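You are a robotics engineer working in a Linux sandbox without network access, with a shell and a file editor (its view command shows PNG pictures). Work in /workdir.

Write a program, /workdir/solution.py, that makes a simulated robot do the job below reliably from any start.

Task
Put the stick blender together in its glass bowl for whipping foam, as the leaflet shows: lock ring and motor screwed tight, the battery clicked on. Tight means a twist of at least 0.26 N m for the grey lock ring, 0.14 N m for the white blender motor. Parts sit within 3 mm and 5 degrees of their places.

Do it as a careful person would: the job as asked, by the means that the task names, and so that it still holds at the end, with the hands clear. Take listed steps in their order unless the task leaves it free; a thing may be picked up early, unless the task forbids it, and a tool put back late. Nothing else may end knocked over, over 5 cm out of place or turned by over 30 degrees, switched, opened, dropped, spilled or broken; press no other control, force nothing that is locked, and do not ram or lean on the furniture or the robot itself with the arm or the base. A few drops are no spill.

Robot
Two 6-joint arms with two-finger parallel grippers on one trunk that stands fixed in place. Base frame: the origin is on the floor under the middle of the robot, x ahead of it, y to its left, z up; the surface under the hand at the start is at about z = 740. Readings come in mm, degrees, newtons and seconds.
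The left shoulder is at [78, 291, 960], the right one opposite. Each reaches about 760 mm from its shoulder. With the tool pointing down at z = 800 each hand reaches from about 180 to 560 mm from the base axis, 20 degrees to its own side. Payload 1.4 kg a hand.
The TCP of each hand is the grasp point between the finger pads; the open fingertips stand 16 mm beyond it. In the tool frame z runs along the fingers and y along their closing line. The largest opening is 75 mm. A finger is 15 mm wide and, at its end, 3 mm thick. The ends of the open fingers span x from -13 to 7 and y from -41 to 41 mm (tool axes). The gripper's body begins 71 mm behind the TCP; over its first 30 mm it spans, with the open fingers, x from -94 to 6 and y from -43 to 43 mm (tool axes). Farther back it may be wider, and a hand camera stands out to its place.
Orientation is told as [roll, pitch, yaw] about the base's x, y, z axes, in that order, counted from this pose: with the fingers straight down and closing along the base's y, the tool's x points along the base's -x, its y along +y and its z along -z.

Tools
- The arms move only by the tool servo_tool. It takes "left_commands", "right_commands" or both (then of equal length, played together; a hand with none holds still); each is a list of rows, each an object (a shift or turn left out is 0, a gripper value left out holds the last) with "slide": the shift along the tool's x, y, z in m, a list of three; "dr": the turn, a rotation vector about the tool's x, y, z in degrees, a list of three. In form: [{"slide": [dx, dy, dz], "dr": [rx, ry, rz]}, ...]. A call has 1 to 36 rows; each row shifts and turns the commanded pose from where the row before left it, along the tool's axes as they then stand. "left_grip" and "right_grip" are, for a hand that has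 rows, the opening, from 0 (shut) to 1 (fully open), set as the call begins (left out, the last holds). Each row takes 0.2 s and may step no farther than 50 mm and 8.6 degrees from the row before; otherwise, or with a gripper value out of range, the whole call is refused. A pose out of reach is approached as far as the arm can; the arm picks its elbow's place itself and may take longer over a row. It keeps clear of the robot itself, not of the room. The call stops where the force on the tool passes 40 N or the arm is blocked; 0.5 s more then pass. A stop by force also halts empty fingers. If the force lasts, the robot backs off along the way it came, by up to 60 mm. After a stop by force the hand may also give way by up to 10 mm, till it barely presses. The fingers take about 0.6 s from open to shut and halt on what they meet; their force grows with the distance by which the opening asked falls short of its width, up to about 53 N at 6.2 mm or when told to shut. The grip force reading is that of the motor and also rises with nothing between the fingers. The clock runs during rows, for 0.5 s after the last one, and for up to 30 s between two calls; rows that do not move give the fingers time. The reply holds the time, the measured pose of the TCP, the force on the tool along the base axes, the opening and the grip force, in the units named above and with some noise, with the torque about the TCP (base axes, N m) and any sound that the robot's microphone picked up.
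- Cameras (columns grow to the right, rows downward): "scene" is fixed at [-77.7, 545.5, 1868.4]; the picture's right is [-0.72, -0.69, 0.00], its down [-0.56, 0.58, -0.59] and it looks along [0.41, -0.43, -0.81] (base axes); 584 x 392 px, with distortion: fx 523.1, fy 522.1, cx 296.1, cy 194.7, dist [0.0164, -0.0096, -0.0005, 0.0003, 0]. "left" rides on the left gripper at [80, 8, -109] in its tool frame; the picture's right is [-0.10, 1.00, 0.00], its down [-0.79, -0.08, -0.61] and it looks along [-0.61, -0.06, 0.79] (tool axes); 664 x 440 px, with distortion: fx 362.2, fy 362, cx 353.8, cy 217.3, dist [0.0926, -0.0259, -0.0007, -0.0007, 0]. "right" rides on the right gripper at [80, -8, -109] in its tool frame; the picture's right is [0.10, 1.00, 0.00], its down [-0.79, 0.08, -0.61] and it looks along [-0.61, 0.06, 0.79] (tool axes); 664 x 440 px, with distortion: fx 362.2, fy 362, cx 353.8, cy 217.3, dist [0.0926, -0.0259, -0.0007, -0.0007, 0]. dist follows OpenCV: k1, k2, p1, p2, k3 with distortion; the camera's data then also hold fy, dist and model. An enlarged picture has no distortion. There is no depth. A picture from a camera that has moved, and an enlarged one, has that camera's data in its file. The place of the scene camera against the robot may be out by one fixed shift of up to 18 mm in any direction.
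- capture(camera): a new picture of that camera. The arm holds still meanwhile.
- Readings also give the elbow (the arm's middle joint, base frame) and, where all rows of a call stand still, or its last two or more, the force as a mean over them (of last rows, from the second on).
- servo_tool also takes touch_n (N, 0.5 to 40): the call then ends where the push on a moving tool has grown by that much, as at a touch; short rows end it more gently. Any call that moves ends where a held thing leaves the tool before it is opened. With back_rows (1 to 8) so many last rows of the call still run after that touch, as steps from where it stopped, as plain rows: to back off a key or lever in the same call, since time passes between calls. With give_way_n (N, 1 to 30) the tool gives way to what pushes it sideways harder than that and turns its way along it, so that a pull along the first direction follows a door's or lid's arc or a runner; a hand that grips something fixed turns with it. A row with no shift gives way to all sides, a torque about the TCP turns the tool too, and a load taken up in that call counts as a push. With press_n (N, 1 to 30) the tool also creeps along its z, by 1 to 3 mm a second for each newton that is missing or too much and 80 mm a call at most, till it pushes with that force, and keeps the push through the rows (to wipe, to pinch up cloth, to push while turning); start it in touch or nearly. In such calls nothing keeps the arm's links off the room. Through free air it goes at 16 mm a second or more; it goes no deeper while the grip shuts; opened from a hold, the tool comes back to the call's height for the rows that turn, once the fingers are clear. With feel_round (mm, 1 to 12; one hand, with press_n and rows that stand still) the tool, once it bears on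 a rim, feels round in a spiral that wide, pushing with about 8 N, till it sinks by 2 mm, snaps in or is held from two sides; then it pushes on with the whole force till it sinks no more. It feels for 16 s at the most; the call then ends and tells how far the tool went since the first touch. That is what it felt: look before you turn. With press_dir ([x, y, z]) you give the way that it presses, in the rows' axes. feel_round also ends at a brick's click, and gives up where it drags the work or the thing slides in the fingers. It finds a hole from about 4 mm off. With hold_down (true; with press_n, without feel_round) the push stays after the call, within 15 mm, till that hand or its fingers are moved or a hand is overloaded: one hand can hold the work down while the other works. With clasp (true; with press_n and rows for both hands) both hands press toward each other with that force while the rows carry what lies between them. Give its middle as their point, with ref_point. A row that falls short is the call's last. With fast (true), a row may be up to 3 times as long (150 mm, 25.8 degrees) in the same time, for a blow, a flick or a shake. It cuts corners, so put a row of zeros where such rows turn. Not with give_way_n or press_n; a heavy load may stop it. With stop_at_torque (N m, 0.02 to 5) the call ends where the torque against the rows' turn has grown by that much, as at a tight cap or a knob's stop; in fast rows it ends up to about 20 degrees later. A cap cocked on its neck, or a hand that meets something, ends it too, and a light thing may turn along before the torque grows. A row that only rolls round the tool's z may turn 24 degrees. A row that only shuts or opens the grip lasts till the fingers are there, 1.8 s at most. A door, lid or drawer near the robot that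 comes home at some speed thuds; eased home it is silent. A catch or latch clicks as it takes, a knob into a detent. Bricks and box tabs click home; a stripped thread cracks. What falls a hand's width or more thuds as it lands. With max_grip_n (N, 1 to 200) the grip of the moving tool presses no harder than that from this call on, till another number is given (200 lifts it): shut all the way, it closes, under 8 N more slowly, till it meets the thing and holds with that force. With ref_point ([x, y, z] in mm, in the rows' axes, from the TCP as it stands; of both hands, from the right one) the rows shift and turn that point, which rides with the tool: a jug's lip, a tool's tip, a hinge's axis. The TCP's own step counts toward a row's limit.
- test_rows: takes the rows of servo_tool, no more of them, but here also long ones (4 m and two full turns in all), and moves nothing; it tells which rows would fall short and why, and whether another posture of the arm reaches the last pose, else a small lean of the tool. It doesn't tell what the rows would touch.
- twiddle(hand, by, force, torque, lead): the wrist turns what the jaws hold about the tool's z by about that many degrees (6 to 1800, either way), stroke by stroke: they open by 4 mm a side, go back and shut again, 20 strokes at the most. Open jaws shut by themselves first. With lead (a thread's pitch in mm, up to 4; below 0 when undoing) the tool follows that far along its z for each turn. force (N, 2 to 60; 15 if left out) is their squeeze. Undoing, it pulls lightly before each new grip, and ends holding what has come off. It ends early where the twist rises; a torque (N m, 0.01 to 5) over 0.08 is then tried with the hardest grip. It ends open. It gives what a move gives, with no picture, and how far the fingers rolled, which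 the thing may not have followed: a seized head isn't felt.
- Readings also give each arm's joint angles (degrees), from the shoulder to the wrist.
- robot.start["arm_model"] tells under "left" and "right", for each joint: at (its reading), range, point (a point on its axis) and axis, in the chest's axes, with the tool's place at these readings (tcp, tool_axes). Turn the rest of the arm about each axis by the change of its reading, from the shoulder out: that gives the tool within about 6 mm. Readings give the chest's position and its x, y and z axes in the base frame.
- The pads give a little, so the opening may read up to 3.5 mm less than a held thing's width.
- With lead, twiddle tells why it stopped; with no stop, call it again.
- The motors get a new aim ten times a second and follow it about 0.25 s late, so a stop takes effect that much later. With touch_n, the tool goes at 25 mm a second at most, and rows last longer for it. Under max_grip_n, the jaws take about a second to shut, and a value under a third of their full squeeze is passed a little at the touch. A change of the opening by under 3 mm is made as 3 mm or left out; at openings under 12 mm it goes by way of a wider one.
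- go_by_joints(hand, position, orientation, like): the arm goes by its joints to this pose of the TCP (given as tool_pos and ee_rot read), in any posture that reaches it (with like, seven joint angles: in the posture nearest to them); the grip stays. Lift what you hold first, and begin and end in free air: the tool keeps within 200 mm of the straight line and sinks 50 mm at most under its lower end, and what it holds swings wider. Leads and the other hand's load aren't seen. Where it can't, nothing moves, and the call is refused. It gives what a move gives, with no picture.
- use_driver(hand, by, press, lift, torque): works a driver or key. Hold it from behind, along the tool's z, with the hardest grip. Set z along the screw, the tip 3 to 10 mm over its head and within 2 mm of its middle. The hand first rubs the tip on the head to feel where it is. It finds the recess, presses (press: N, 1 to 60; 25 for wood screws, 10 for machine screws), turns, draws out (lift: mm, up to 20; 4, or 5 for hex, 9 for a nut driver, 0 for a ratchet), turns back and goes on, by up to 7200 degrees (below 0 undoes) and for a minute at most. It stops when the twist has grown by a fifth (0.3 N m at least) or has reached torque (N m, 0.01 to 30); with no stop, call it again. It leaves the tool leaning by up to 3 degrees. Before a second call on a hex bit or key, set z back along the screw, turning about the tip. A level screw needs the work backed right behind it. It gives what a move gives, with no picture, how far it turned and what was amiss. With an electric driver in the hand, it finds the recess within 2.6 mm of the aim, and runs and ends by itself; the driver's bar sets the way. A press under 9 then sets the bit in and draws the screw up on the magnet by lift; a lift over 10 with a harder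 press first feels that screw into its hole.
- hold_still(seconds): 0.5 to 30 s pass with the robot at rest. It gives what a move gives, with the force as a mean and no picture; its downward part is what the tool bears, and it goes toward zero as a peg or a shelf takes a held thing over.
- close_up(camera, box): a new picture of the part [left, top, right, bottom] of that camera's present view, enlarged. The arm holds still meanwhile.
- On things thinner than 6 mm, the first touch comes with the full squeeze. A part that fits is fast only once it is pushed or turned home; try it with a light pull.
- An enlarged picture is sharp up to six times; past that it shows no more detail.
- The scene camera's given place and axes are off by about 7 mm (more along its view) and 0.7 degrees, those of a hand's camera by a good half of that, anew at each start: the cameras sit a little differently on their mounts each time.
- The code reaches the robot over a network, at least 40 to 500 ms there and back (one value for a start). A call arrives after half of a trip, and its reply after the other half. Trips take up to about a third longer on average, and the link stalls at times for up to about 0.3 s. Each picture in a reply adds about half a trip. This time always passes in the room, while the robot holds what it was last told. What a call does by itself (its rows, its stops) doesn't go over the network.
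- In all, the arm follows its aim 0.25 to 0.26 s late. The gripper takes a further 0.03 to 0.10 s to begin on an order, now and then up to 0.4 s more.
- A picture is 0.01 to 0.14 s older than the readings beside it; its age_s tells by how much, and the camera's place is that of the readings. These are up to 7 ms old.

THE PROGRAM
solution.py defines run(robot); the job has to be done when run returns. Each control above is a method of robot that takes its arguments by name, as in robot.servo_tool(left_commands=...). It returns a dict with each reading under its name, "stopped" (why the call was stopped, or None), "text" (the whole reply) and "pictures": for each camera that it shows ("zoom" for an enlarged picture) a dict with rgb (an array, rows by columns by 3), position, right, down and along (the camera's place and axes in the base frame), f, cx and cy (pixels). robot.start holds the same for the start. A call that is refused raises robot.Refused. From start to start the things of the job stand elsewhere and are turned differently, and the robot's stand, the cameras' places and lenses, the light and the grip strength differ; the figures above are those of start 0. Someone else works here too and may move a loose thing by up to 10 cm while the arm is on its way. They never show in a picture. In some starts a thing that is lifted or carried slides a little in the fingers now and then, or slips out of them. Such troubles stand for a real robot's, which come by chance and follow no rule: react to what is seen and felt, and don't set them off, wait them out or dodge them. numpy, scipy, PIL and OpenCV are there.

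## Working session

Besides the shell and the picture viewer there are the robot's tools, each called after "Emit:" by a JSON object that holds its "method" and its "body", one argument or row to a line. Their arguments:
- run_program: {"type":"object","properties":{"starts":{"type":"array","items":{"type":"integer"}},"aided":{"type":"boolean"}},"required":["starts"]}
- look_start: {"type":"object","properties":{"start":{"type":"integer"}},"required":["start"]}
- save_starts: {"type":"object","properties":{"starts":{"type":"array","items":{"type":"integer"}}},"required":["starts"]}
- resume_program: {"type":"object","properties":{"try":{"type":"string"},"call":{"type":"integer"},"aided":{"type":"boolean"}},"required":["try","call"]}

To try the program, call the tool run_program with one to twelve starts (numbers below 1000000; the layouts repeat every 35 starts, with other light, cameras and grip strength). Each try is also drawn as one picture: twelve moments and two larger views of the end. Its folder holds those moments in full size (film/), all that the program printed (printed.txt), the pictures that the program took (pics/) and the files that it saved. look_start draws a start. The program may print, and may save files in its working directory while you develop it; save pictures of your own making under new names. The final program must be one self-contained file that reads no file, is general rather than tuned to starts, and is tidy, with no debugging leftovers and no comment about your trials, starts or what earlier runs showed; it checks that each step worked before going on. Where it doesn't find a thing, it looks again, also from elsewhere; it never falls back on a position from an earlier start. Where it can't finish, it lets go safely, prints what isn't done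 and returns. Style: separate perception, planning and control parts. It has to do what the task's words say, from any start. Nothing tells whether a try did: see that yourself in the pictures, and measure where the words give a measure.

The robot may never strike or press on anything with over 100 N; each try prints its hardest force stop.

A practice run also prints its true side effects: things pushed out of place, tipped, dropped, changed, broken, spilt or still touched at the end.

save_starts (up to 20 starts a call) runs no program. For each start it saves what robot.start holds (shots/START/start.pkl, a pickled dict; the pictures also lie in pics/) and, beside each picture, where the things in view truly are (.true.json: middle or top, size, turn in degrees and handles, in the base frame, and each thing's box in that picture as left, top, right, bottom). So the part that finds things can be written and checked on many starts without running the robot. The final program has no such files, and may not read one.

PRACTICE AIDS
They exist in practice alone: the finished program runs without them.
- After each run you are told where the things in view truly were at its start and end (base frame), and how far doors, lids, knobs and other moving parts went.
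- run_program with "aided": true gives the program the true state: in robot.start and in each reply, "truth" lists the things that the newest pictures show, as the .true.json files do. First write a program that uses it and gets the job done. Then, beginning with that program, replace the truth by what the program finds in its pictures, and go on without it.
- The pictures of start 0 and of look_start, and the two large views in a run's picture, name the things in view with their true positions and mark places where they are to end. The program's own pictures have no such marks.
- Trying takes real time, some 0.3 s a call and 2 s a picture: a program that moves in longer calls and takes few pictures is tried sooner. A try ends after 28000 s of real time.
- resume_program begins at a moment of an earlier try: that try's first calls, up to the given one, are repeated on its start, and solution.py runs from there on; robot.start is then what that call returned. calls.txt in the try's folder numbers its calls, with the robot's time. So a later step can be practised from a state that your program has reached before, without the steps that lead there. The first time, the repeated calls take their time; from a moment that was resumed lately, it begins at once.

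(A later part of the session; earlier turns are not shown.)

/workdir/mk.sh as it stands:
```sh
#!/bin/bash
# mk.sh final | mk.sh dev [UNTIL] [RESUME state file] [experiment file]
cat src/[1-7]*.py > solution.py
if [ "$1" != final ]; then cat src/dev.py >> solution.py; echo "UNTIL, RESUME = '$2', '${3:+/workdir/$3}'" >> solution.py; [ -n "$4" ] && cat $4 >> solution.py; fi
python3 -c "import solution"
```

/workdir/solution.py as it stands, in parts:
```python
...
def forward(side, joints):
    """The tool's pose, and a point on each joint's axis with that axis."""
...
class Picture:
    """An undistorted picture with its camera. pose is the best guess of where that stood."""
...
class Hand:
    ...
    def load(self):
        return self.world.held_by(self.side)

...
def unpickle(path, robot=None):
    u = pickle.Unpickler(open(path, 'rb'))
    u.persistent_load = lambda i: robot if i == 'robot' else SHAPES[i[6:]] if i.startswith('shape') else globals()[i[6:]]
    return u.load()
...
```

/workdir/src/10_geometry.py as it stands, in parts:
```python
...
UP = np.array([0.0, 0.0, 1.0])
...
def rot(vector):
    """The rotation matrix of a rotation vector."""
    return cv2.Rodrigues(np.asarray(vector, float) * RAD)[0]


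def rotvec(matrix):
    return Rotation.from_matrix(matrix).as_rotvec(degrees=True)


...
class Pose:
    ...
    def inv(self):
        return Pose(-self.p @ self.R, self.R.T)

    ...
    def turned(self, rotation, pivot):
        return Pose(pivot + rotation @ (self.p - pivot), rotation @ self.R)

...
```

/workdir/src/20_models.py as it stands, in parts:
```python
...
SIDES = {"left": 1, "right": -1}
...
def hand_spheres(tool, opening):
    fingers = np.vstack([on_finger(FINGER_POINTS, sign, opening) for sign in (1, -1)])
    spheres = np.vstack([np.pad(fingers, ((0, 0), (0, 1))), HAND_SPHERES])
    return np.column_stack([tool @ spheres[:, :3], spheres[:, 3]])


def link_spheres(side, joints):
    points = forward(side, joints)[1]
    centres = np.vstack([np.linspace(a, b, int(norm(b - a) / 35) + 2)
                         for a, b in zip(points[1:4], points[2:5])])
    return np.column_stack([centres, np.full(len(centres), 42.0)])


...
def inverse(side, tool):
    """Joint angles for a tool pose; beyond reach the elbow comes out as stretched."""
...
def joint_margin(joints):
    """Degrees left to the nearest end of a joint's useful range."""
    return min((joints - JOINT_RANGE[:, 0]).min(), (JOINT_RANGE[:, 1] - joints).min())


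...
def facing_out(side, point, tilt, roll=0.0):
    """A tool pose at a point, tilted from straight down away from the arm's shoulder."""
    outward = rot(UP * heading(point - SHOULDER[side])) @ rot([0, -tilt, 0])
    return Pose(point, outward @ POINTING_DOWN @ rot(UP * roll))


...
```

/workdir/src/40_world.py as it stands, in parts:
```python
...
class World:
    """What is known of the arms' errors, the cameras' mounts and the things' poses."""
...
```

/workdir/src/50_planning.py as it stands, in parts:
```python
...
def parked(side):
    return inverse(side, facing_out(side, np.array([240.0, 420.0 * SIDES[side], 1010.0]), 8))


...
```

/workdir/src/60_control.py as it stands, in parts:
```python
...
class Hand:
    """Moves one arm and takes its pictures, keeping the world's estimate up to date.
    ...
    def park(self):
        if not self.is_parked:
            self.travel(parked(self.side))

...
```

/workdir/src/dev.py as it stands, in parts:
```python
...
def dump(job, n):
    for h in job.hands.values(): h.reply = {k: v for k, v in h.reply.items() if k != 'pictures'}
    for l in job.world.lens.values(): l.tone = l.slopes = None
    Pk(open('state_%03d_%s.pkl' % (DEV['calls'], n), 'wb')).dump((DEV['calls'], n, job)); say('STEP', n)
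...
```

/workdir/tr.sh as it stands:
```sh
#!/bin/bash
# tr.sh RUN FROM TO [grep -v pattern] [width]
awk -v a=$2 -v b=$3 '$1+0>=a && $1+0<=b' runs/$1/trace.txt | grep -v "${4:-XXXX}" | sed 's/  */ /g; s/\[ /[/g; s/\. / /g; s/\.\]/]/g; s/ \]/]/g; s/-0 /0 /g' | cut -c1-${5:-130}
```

```bash
cd /workdir; ./tr.sh 026_start19 122 130 "" 170;  ./tr.sh 026_start19 262 298 "" 170; cat > ld.py <<'EOF'
import sys,glob,pickle
import solution; from solution import *
solution.say=lambda *a: None
def R(n): return glob.glob(f'runs/{n}*')[0] if not n.startswith('runs') else n
def log(n): return unpickle(R(n)+'/log.pkl')
def state(n,c): return unpickle(glob.glob(R(n)+'/state_%03d*'%c)[0])[2]
def raw(n,c):
    d=pickle.load(open(R(n)+'/o/%03d.pkl'%c,'rb')); d['rgb']=cv2.imdecode(d['rgb'],1); return d
def pic(n,c): return Picture(raw(n,c))
EOF
python3 - <<'EOF'
from ld import *
for e in log('026_start19'):
    if e.get('call') in (125,233,292,298,289,290):
        t,P,_=forward(e['side'],e['q']); print(e['call'],e['side'],e['q'],t.p,'cam',t@[80,-8,-109],'pts',P[2:5].round(0).tolist())
EOF
```

```text
122 l lift.move 5 [451 22 901] miss [-0.4 -0.2 -0.2 0.1 -0.1 0.2] F [0 1 -2] Mz 0.00 w 32.8
123 see l foot ok 0.52,0.52,0.52 /0.90 moved [-0.6 -0.1 0.3] 0.6 err [4.1 -1 1.8] tilt 0.7/1
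124 l carry_over.travel 19 [294 -41 949] miss [-1 0.3 0.8 -0.2 -0.1 0] F [2 -2 0] Mz 0.04 w 32.8
125 >> servo_tool right hand out of reach, approached as far as the arm can: row 22 (row 22: the arm would meet the robot's body; short by 8.0 mm and 3.0 degrees)
125 SETBACK the right hand was stopped
125 r watch.travel 34 [226 -245 966] miss [0 0 0 0 0 0] F [1 1 1] Mz -0.03 w 74.6
125 STEP recover
126 >> REFUSED go_by_joints it found no way there; nothing moved
127 r withdraw.relax 1 [226 -245 966] miss [0.3 -0.5 -0.9 0 -0.1 -0.1] F [-1 0 -2] Mz 0.00 w 74.6
129 r rise.move 6 [227 -244 1011] miss [1.2 1.1 -0.7 0 -0.4 0.3] F [0 0 -2] Mz 0.01 w 74.6
130 r park.travel 21 [241 -420 1009] miss [-0.5 -0.7 -1.2 0 0.4 -0.2] F [-2 1 -2] Mz 0.01 w 74.6
262 l take.grip 1 [309 358 849] miss [0.7 -0.5 -1.2 0 0.2 -0.6] F [0 0 1] Mz 0.01 w 33.0
263 l lift.move 3 [310 359 862] miss [1.6 -0.1 -0.3 0.2 -0.2 -0.6] F [1 0 -3] Mz -0.01 w 33.0
264 l lift.move 5 [306 359 896] miss [0.8 0.7 0.9 0.2 -0.2 -0.4] F [0 0 -3] Mz 0.04 w 33.0
265 see l foot ok 0.60,0.60,0.60 /0.90 moved [-1.2 -0.1 0.6] 0.1 err [7.9 3.4 1.8] tilt 0.8/0
266 l carry_over.travel 33 [292 -45 950] miss [-3.5 -4.1 -0.1 -0.4 0.4 -0] F [-1 2 -2] Mz -0.02 w 33.0
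267 r watch.travel 20 [236 -171 878] miss [-0.4 -1.2 -1.2 -0.1 0.6 -0.2] F [0 0 1] Mz -0.01 w 75.0
268 see r foot ok 0.63,0.63,0.63 /0.70 moved [0.2 -0.1 0.4] 0.2 err [4.7 1.8 1.9] tilt 0.7/1
268 see r bowl ok 0.69,0.70 /0.83 moved [0 -0.1 0] 0.0 err [3.8 1 1.4] tilt 1.2/0
269 see l foot ok 0.59,0.59,0.59 /0.90 moved [0 0 -0] 0.0 err [4.2 2.1 1.6] tilt 0.6/1
269 see l bowl ok 0.75 /0.47 moved [0.1 0.2 -0] 0.0 err [3.9 1.2 1.4] tilt 1.2/0
270 l _pass_gate.move 5 [291 -43 934] miss [-2.8 -2.8 -0.2 -0.2 0.6 0.1] F [3 -3 -0] Mz -0.04 w 33.0
270 GATE foot 67 calls 1 [5.7 70.7 0.6]
271 l _pass_gate.move 17 [294 -42 869] miss [-1.5 -1.9 1.6 -0.7 0.3 0.3] F [0 0 -1] Mz -0.03 w 33.0
272 see r foot ok 0.61,0.61,0.62 /0.37 moved [0 0.2 0.5] 0.1 err [4.1 1.1 1.9] tilt 0.8/1
272 see r bowl ok 0.70,0.71 /0.88 moved [0 0 -0] 0.0 err [3.9 1.1 1.4] tilt 1.1/0
273 see l foot ok 0.58,0.58,0.58 /0.90 moved [0 0 0] 0.0 err [3.9 1.2 1.9] tilt 0.8/1
273 see l bowl ok 0.64,0.65,0.65 /0.51 moved [0 0 0] 0.0 err [3.9 1.2 1.4] tilt 1.1/0
274 l settle.peck 4 [295 -40 868] miss [-0.3 0.6 0.8 -0.2 0.4 0.3] F [-1 1 -0] Mz 0.01 w 33.0
275 l settle.peck 4 [295 -39 865] miss [-0.9 1.9 -1.5 0.1 0.6 0.4] F [1 -1 -1] Mz -0.06 w 33.0
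276 l settle.peck 4 [298 -42 868] miss [2.4 -0.8 1.5 -0.3 0.4 0.5] F [1 -1 0] Mz 0.00 w 33.0
277 l settle.peck 4 [294 -42 865] miss [-1.1 -1.1 -2 0 0.5 0.2] F [2 0 -2] Mz -0.02 w 33.0
278 l settle.peck 4 [296 -41 867] miss [0.4 0.1 -0.2 -0.1 0.6 0.5] F [1 0 -1] Mz 0.05 w 33.0
279 l _pass_gate.peck 8 [295 -42 863] miss [-0.5 -0.9 0.2 -0.4 0.2 0.3] F [0 0 0] Mz -0.01 w 33.0
280 see r foot ok 0.64,0.64 /0.35 moved [0.6 -0.1 0.5] 0.1 err [3.4 0.8 2.6] tilt 0.6/1
280 see r bowl ok 0.70 /0.88 moved [0 0 -0] 0.0 err [3.9 1.2 1.4] tilt 1.1/0
280 GATE foot 1 calls 10 [1.8 0.6 0.6]
281 l mount.move 3 [295 -41 862] miss [0.2 0.2 -0.3 -0.4 0 0] F [0 -2 10] Mz 0.01 w 33.0
282 l release.relax 1 [296 -39 867] miss [0.6 1.4 0.5 0.2 0.3 0.2] F [0 0 -2] Mz 0.01 w 33.0
283 l release.grip 1 [296 -39 866] miss [0.2 1.6 0.1 0.3 0.3 0.2] F [0 0 -1] Mz 0.01 w 47.8
284 l rise.move 8 [296 -38 924] miss [0.7 2.2 -1.7 0 0.1 0.3] F [0 0 -2] Mz 0.00 w 47.8
285 see r foot ok 0.58,0.59,0.59 /0.73 moved [-2.8 0.8 -0.2] 1.4 err [4.8 -0.2 1.7] tilt 1.4/0
285 see r bowl ok 0.70 /0.88 moved [0 0 0] 0.0 err [4.6 0.9 1.4] tilt 1.1/0
286 see l foot ok 0.72 /0.88 moved [0.3 0.2 -0.1] 0.6 err [5 0.1 1.6] tilt 0.9/0
286 see l bowl ok 0.71 /0.63 moved [0 0 0] 0.0 err [4.6 0.8 1.4] tilt 1.1/0
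286 SEATED foot False [3.7 -0.4 0.9] true [-3 3 34] 0
286 SETBACK the foot does not sit right
286 STEP recover
287 l withdraw.relax 1 [295 -36 923] miss [-0.1 2.5 -1.4 0.4 0.3 0.2] F [2 -2 0] Mz 0.04 w 47.8
288 l withdraw.grip 1 [295 -37 923] miss [0.2 1.9 -0.9 0.3 0.2 0.2] F [0 0 -0] Mz 0.03 w 59.8
289 l rise.move 6 [297 -38 968] miss [1.6 0.4 -0.8 -0.2 -0.2 0.2] F [-2 2 -1] Mz -0.01 w 59.8
290 l park.travel 34 [244 421 1012] miss [-3.1 1.3 0.2 0.3 0.3 -0.1] F [1 0 0] Mz 0.06 w 59.8
291 r withdraw.relax 1 [236 -171 879] miss [-0.3 -0.5 -0.1 0 -0.1 -0.1] F [1 -1 -2] Mz -0.02 w 75.0
292 >> servo_tool right hand out of reach, approached as far as the arm can: row 2 (row 2: the arm would meet the robot's body; short by 6.0 mm and 0.0 degrees)
292 SETBACK the right hand was stopped
292 r rise.move 6 [235 -171 888] miss [0 0 0 0 0 -0] F [0 1 -2] Mz 0.02 w 75.0
292 STEP recover
294 r withdraw.relax 1 [234 -171 888] miss [-0.3 0.1 -0.9 0 0.1 -0] F [0 0 -1] Mz -0.02 w 75.0
295 >> servo_tool right hand out of reach, approached as far as the arm can: row 1 (row 1: the arm would meet the robot's body; short by 8.0 mm and 0.0 degrees)
295 SETBACK the right hand was stopped
295 r rise.move 6 [234 -171 888] miss [0 0 0 0 0 0] F [0 0 -1] Mz 0.03 w 75.0
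295 STEP recover
297 r withdraw.relax 1 [234 -171 888] miss [0 0.1 -0.9 0 -0.1 -0] F [0 0 -1] Mz -0.01 w 75.0
298 >> servo_tool right hand out of reach, approached as far as the arm can: row 1 (row 1: the arm would meet the robot's body; short by 9.0 mm and 0.0 degrees)
298 SETBACK the right hand was stopped
298 r rise.move 6 [234 -171 888] miss [0 0 0 0 0 -0] F [1 -1 -1] Mz -0.02 w 75.0
125 right [ 17.  -40.8 135.9  56.2   1.8  -1.7] [ 224.8 -245.3  965.7] cam [ 112.2 -294.3 1022.8] pts [[-86.0, -345.0, 1160.0], [153.0, -272.0, 1198.0], [187.0, -261.0, 1133.0]]
233 right [ 16.7 -41.  136.1  55.8   2.3  -2.4] [ 225.8 -245.3  966.1] cam [ 113.2 -295.5 1022.1] pts [[-87.0, -344.0, 1159.0], [152.0, -272.0, 1197.0], [186.0, -262.0, 1133.0]]
289 left [-55.4  30.8  66.7  69.   -0.   -2.8] [296.6 -46.5 970.8] cam [ 228.4   31.5 1058. ] pts [[148.0, 172.0, 1187.0], [291.0, -34.0, 1215.0], [300.0, -48.0, 1143.0]]
290 left [ 34.1  -9.8 105.8  76.1   0.3   0.6] [ 236.9  421.3 1010.2] cam [ 163.2  362.  1107.1] pts [[39.0, 286.0, 1220.0], [246.0, 426.0, 1254.0], [255.0, 432.0, 1181.0]]
292 right [ -3.7  -9.3 152.4  25.6  55.5   2.8] [ 230.4 -172.5  888.9] cam [ 134.5 -258.7  930.4] pts [[37.0, -299.0, 1221.0], [232.0, -311.0, 1061.0], [246.0, -312.0, 988.0]]
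298 right [ -3.6  -9.5 152.4  25.7  55.5   2.9] [ 230.2 -172.2  889.3] cam [ 134.3 -258.4  930.8] pts [[36.0, -299.0, 1220.0], [232.0, -311.0, 1061.0], [246.0, -312.0, 989.0]]
```

View /workdir/runs/026_start19/film.png

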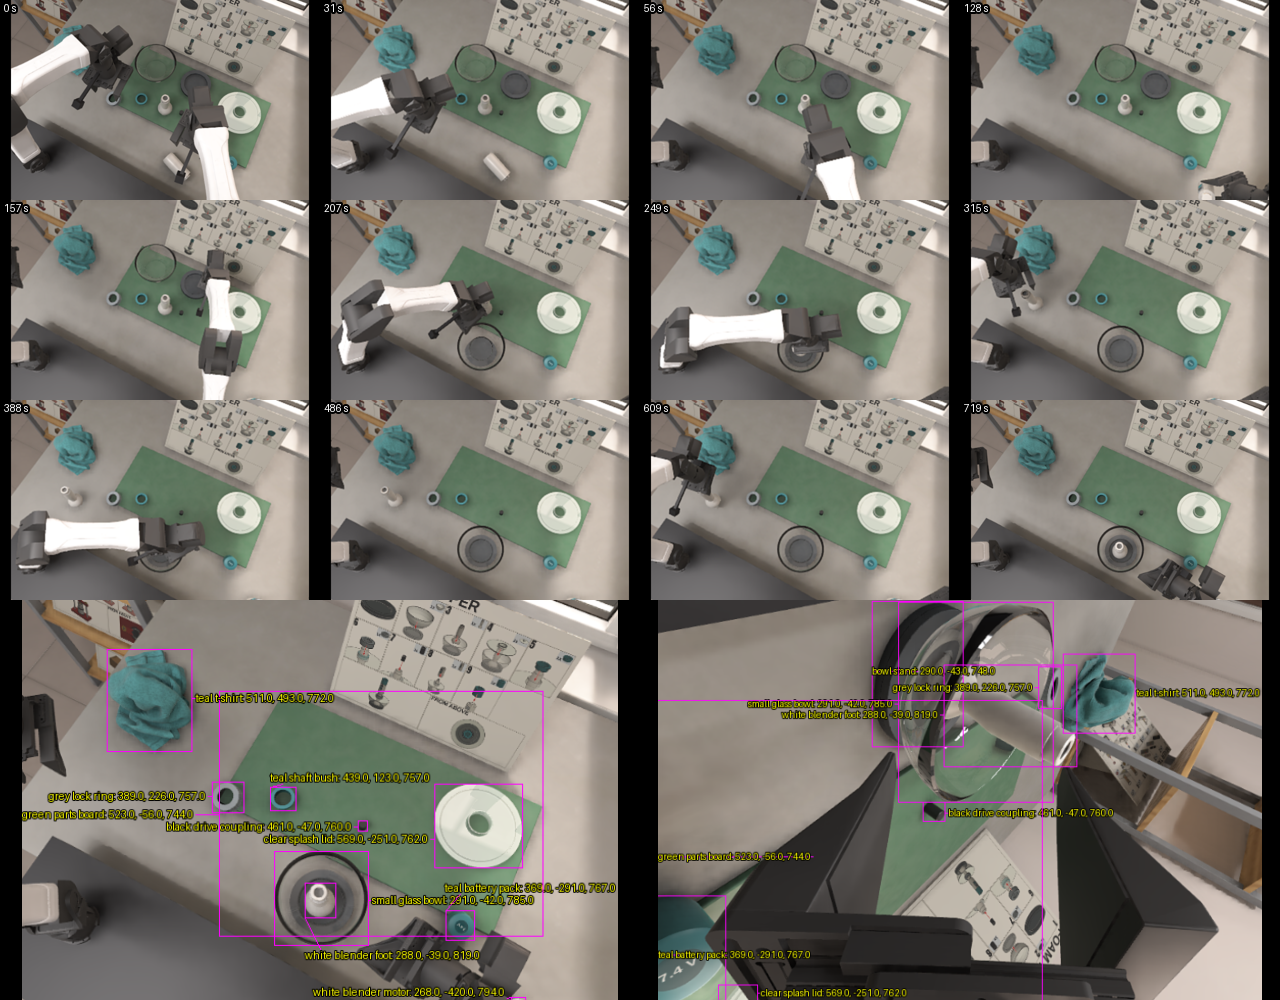

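```bash
cd /workdir; cat > x3.py <<'EOF'
def run(robot):
    w=World(robot.start); rnd=np.random.default_rng(1); out=[]
    H={s:Hand(robot,w,s) for s in SIDES}
    for h in H.values(): h.park()
    n=0
    while n<260:
        side=('left','right')[n%2]; h=H[side]
        t=facing_out(side,np.array([rnd.uniform(150,400),SIDES[side]*rnd.uniform(-50,550),rnd.uniform(760,1050)]),rnd.uniform(-20,75),rnd.uniform(-110,110)); t=t.turned(rot(UP*rnd.uniform(-70,70)),t.p)
        q=inverse(side,t)
        if joint_margin(q)<4: continue
        sp=hand_spheres(t,75); P=forward(side,q)[1]; own=np.vstack([np.linspace(P[0]-[0,0,100],P[0],5),np.linspace(P[1],P[2],8)])
        if (cdist(sp[:,:3],own).min(1)-sp[:,3]).min()>70 and (np.maximum(sp[:,0]-152,sp[:,2]-870)-sp[:,3]).min()>0: continue
        Q=np.linspace(parked(side),q,37); C=[h.command]+[forward(side,x)[0] for x in Q[1:]]
        rows=[dict(slide=((a.inv()@b).p/1000).tolist(),dr=rotvec((a.inv()@b).R).tolist()) for a,b in zip(C,C[1:])]
        try: r=robot.test_rows(**{side+'_commands':rows})['text']
        except robot.Refused as e: r='REF '+str(e)
        out.append((side,Q,r)); n+=1
    pickle.dump(out,open('body.pkl','wb'))
    for o in out[:4]: print(o[2][:400])
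EOF
./mk.sh dev "" "" x3.py
```

```text
(no output)
```

Emit:
{"method": "run_program", "body": {
  "starts": [19],
  "aided": true
}}

```text
start 19: the program ran to its end; ended at 26 s after 264 calls; force stops 0; side effects: none; picture: runs/027_start19/film.png
truly, at the start (base frame, mm): bowl stand middle [600.0, -46.0, 756.0], turned 160.0 degrees; small glass bowl middle [587.0, 134.0, 784.0], turned -91.0 degrees; white blender foot middle [450.0, 21.0, 814.0], turned -74.0 degrees; clear splash lid middle [569.0, -251.0, 762.0], turned -90.0 degrees; teal shaft bush middle [439.0, 123.0, 757.0], turned -161.0 degrees; black drive coupling middle [461.0, -47.0, 760.0], turned -162.0 degrees; grey lock ring middle [389.0, 226.0, 757.0], turned 135.0 degrees; white blender motor middle [263.0, -124.0, 764.0], turned -19.0 degrees; teal battery pack middle [369.0, -291.0, 767.0], turned 76.0 degrees; green parts board middle [523.0, -56.0, 744.0], turned -90.0 degrees; teal t-shirt middle [511.0, 493.0, 772.0], its own corners (two of the hem, then the upper outer ends) [[515.0, 414.0, 741.0], [507.0, 486.0, 741.0], [609.0, 543.0, 741.0], [434.0, 438.0, 741.0]], the middle of its top edge [533.0, 577.0, 745.0], 20% lying open
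truly, at the end (base frame, mm): bowl stand middle [600.0, -46.0, 756.0], turned 160.0 degrees; small glass bowl middle [587.0, 134.0, 784.0], turned -91.0 degrees; white blender foot middle [450.0, 21.0, 814.0], turned -74.0 degrees; clear splash lid middle [569.0, -251.0, 762.0], turned -90.0 degrees; teal shaft bush middle [439.0, 123.0, 757.0], turned -161.0 degrees; black drive coupling middle [461.0, -47.0, 760.0], turned -162.0 degrees; grey lock ring middle [389.0, 226.0, 757.0], turned 135.0 degrees; white blender motor middle [263.0, -124.0, 764.0], turned -19.0 degrees; teal battery pack middle [369.0, -291.0, 767.0], turned 76.0 degrees; teal t-shirt middle [511.0, 493.0, 772.0], its own corners (two of the hem, then the upper outer ends) [[515.0, 414.0, 741.0], [507.0, 486.0, 741.0], [609.0, 543.0, 741.0], [434.0, 438.0, 741.0]], the middle of its top edge [533.0, 577.0, 745.0], 20% lying open
every row is in reach
right hand would fall short: row 32, 33, 34, 35, 36 (row 32: the arm would meet the robot's body; short by 5.0 mm and 2.0 degrees; no clear posture reaches the last pose from here; it does with the tool turned by [-9.0, 12.0, -2.0] degrees about the base axes)
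every row is in reach
every row is in reach
```

```bash
cd /workdir; cat > t_body.py <<'EOF'
from ld import *
import re
out=pickle.load(open('runs/027_start19/body.pkl','rb'))
def feats(side,q):
    t,P,_=forward(side,q); sp=np.vstack([hand_spheres(t,75),link_spheres(side,q)[-3:]])
    base=(cdist(sp[:,:3],np.linspace(P[0]-[0,0,100],P[0],11)).min(1)-sp[:,3]); up=(cdist(sp[:,:3],np.linspace(P[1],P[2],27)).min(1)-sp[:,3]); beam=(np.maximum(sp[:,0]-152,sp[:,2]-870)-sp[:,3])
    return base.min(),up.min(),beam.min(),len(sp)-up.argmin(),len(sp)-beam.argmin(),*(t@[80,0,-112])*[1,SIDES[side],1]
ok=[];bad=[]
for side,Q,r in out:
    m=re.search(r'\(row (\d+): ([^;]*)',r); k=int(m[1]) if m else 37
    ok+=[feats(side,q) for q in Q[max(k-8,0):k]]
    if m: bad.append((feats(side,Q[k]),m[2],Q[k]))
ok=np.array(ok)
for f,m,q in sorted(bad,key=lambda b:-min(b[0][0]-60,b[0][1]-60,b[0][2]-10))[:24]: print(np.array(f).round(0),m[-12:],q.round(0))
print(len(bad)); print([np.sort(ok[:,i])[:60:6].round(0) for i in range(3)])
print(np.array([f for f,m,q in bad if min(f[:2])>75]).round(0)[:14])
EOF
python3 t_body.py
```

```text
[162. 136.  13.   3.   6. 189. 120. 834.] robot's body [ 40.   4. 153.  -8. -32.  54.]
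[110. 106.  12.   1.  48. 214. 229. 840.] robot's body [  0.  -4. 158.  24. -35.  82.]
[168. 140.  11.   3. 132. 135.  44. 906.] robot's body [-49.  -2. 150.  16.  11. -93.]
[129. 108.  10.   3.  38. 239. 227. 755.] robot's body [-26.  23. 163. -36. -56.  55.]
[283. 213.   9.   3.   6. 185. -41. 849.] robot's body [-61.  23. 121.  25.  41. -93.]
[268. 185.   9.   6.  80. 136.  19. 981.] robot's body [-63.  37.  87.  67.  -1. -29.]
[ 98.  93.   9.   6.  48. 180. 277. 906.] robot's body [-34.  19. 139.  34.   4.  21.]
[182. 176.   8.   3.   6. 184. 136. 857.] robot's body [ 44.  10. 140.   5. -24.  27.]
[166. 135.   7.   6. 202. 159. 138. 961.] robot's body [ 48.  21. 116.  50.  13.  10.]
[136. 139.   7.   3. 132. 132. 486. 913.] robot's body [-34.   0. 148.  29.   2. -69.]
[ 89.  82.   6.   6. 118. 101. 194. 918.] robot's body [ 37.  15. 139.  60. -30.  55.]
[147. 135.   6.  48.  82. 247. 242. 960.] robot's body [-49.   5. 133.  51.  -4.  58.]
[105.  93.   6.   6. 144. 102. 422. 936.] robot's body [-28.  -8. 150.  37.   0. -45.]
[161. 153.   5.   6.  46. 223. 213. 902.] robot's body [-51.   4. 140.  23. -10.  41.]
[101.  88.   5.   6. 164.  69. 424. 939.] robot's body [-46. -15. 149.  42.  10. -47.]
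[ 97. 122.   4.   6.   6. 180. 316. 854.] robot's body [  8.   7. 151.   4. -21.   9.]
[112.  90.   4.   3.   5. 181. 142. 853.] robot's body [-66.  -4. 168. -54.  22.  13.]
[234. 209.   4.   3. 154. 123. -16. 938.] robot's body [-57.  20. 116.  52.   3. -88.]
[106. 100.   4.  11. 164. 119. 461. 955.] robot's body [-30. -19. 149.  43.   5. -69.]
[163. 142.   3.   6. 174. 124. 124. 953.] robot's body [ 62.   8. 123.  38.  -5.  14.]
[235. 215.   3.   3.   6. 179.  71. 844.] robot's body [ 66.  26. 123.   9. -51.  19.]
[232. 186.   3.   3.  38. 328.  89. 828.] robot's body [-46.  19. 136.  10. -47.  99.]
[ 70.  53.  11.  15. 112. 101. 200. 978.] robot's body [ 12. -42. 150.  56.  -9.  53.]
[174. 156.   3.   6. 132. 133. 116. 927.] robot's body [ 62.  17. 121.  37. -10.  15.]
151
[array([43., 49., 51., 52., 53., 54., 55., 56., 57., 58.]), array([18., 31., 34., 35., 37., 38., 38., 39., 40., 41.]), array([-65., -49., -44., -41., -38., -37., -34., -30., -28., -27.])]
[[ 94. 114.  -4.   6.   6. 172. 336. 864.]
 [195. 171.  -6.   3.   6.  71.  55. 888.]
 [ 98.  97.  -7.  15. 118. 188. 325. 847.]
 [104.  91. -12.   1.   6.  87. 150. 882.]
 [192. 162.  -1.   3. 164.  56.  47. 919.]
 [111. 114.  -9.   6.   6.  72. 166. 885.]
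 [101.  88.   5.   6. 164.  69. 424. 939.]
 [ 89.  82.   6.   6. 118. 101. 194. 918.]
 [112.  90.   4.   3.   5. 181. 142. 853.]
 [127. 111.  -8.   3.   3. 188.  39. 816.]
 [180. 150.   0.   3.   1. 181.   8. 792.]
 [163. 142.   3.   6. 174. 124. 124. 953.]
 [198. 173.  -6.   6.  90. 167. 105. 960.]
 [268. 185.   9.   6.  80. 136.  19. 981.]]
```

```bash
cd /workdir; cat >> t_body.py <<'EOF'
print('--')
for f,m,q in bad:
    if f[2]>13: print(np.array(f).round(0),q.round(0))
EOF
python3 t_body.py | sed -n '/^--/,$p'
```

```text
--
[ 48.  30.  35.   6.  98. 123. 333. 947.] [ 11. -17. 146.  50. -35.  31.]
[  49.   34.   33.    6.  118.  118.  296. 1004.] [-38. -36. 142.  54.   2.  14.]
[  55.   36.   66.    6.   98.  113.  286. 1017.] [-11. -32. 137.  57.  11.  -7.]
[  53.   35.   51.    6.  182.  105.  327. 1016.] [  9. -34. 141.  57. -22.  -7.]
[  61.   46.   40.    6.  164.  132.  297. 1004.] [ 45. -27. 145.  49. -34. -13.]
[ 48.  32.  65.   6.  80. 112. 335. 995.] [-19. -32. 141.  53.  18. -16.]
[  52.   14.   74.    6.  118.   53.  295. 1035.] [-71. -48. 137.  75.  30. -17.]
[  54.   32.   20.    6.  202.  121.  323. 1002.] [  5. -15. 140.  58.  -2. -12.]
[  44.   29.   55.    6.  118.   92.  344. 1001.] [-19. -34. 138.  74.  42. -47.]
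[  54.   35.   60.    6.  202.   95.  273. 1024.] [ -1. -39. 138.  62.   5. -15.]
[  56.   39.   93.    6.  112.  107.  276. 1020.] [-42. -38. 136.  60.  47. -18.]
[ 66.  47.  19.   6.  80. 147. 319. 966.] [-32. -13. 143.  44.  -0.  15.]
[  60.   47.   67.    6.   80.  127.  268. 1000.] [ -8. -37. 142.  48.   9.  15.]
[  62.   35.   40.    6.   60.  125.  337. 1002.] [-48.  -5. 137.  60.  49. -13.]
[  52.   34.   49.    6.  119.  112.  296. 1016.] [-18. -34. 138.  58.  -4.  11.]
[ 63.  50.  56.   6. 191. 114. 239. 991.] [ -8. -28. 148.  37. -55.  -7.]
[ 60.  46.  47.   6.  98. 129. 252. 955.] [-73. -44. 157.  24.  43.   9.]
[  47.   39.   43.    6.  118.  108.  270. 1002.] [-52. -58. 147.  60.   8.  23.]
[ 62.  46.  44.   6.   6. 146. 295. 938.] [  8.  -1. 144.  38.   2.  -9.]
[  64.   24.   38.    6.  196.  111.  291. 1031.] [ 30. -13. 137.  69. -42.  12.]
[ 65.  41.  42.   6.  48. 140. 273. 987.] [-31.   2. 137.  57.  41. -10.]
[ 67.  48.  54.   6.  60. 144. 335. 961.] [-38. -28. 147.  33.  22.   2.]
[ 58.  40.  44.   6. 106. 123. 343. 990.] [-20. -23. 141.  48. -13.  -3.]
[  53.   30.   44.    6.  191.  104.  270. 1017.] [ 13. -25. 137.  64. -20.  19.]
[  60.   38.   59.    6.   98.  115.  311. 1023.] [ -3. -28. 136.  59.  12.   1.]
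[  47.   36.   68.    6.  118.  114.  306. 1005.] [-47. -51. 143.  52.   1.  16.]
[ 64.  45.  28.   6.  60. 140. 265. 951.] [-34. -17. 146.  36.   4.   5.]
[ 60.  42.  23.   6.  60. 134. 265. 978.] [-44. -10. 141.  47.  27.   1.]
[  58.   40.   67.    6.  202.  103.  282. 1028.] [  4. -40. 137.  59.  -8.  -6.]
[ 56.  38.  57.   6. 154. 131. 320. 992.] [ 22. -24. 140.  49. -13.   2.]
[  47.   34.   82.    6.  202.  100.  327. 1012.] [ 39. -48. 140.  51.  -7.   1.]
[ 56.  39.  92.   6. 164. 127. 277. 998.] [ 23. -39. 140.  48. -31.  12.]
[  65.   45.   29.  124.  202.  225.  195. 1028.] [   5.  -34.  143.   70.    1. -103.]
[ 64.  45.  30.   6.  15. 107. 226. 948.] [-45.  -7. 142.  50.  36. -31.]
[  64.   45.   34.  132.  202.  169.  232. 1010.] [ 18. -40. 142.  67.  13. -66.]
[  66.   36.   38.    6.  118.   90.  262. 1035.] [ 14. -28. 137.  65.  17.   7.]
```

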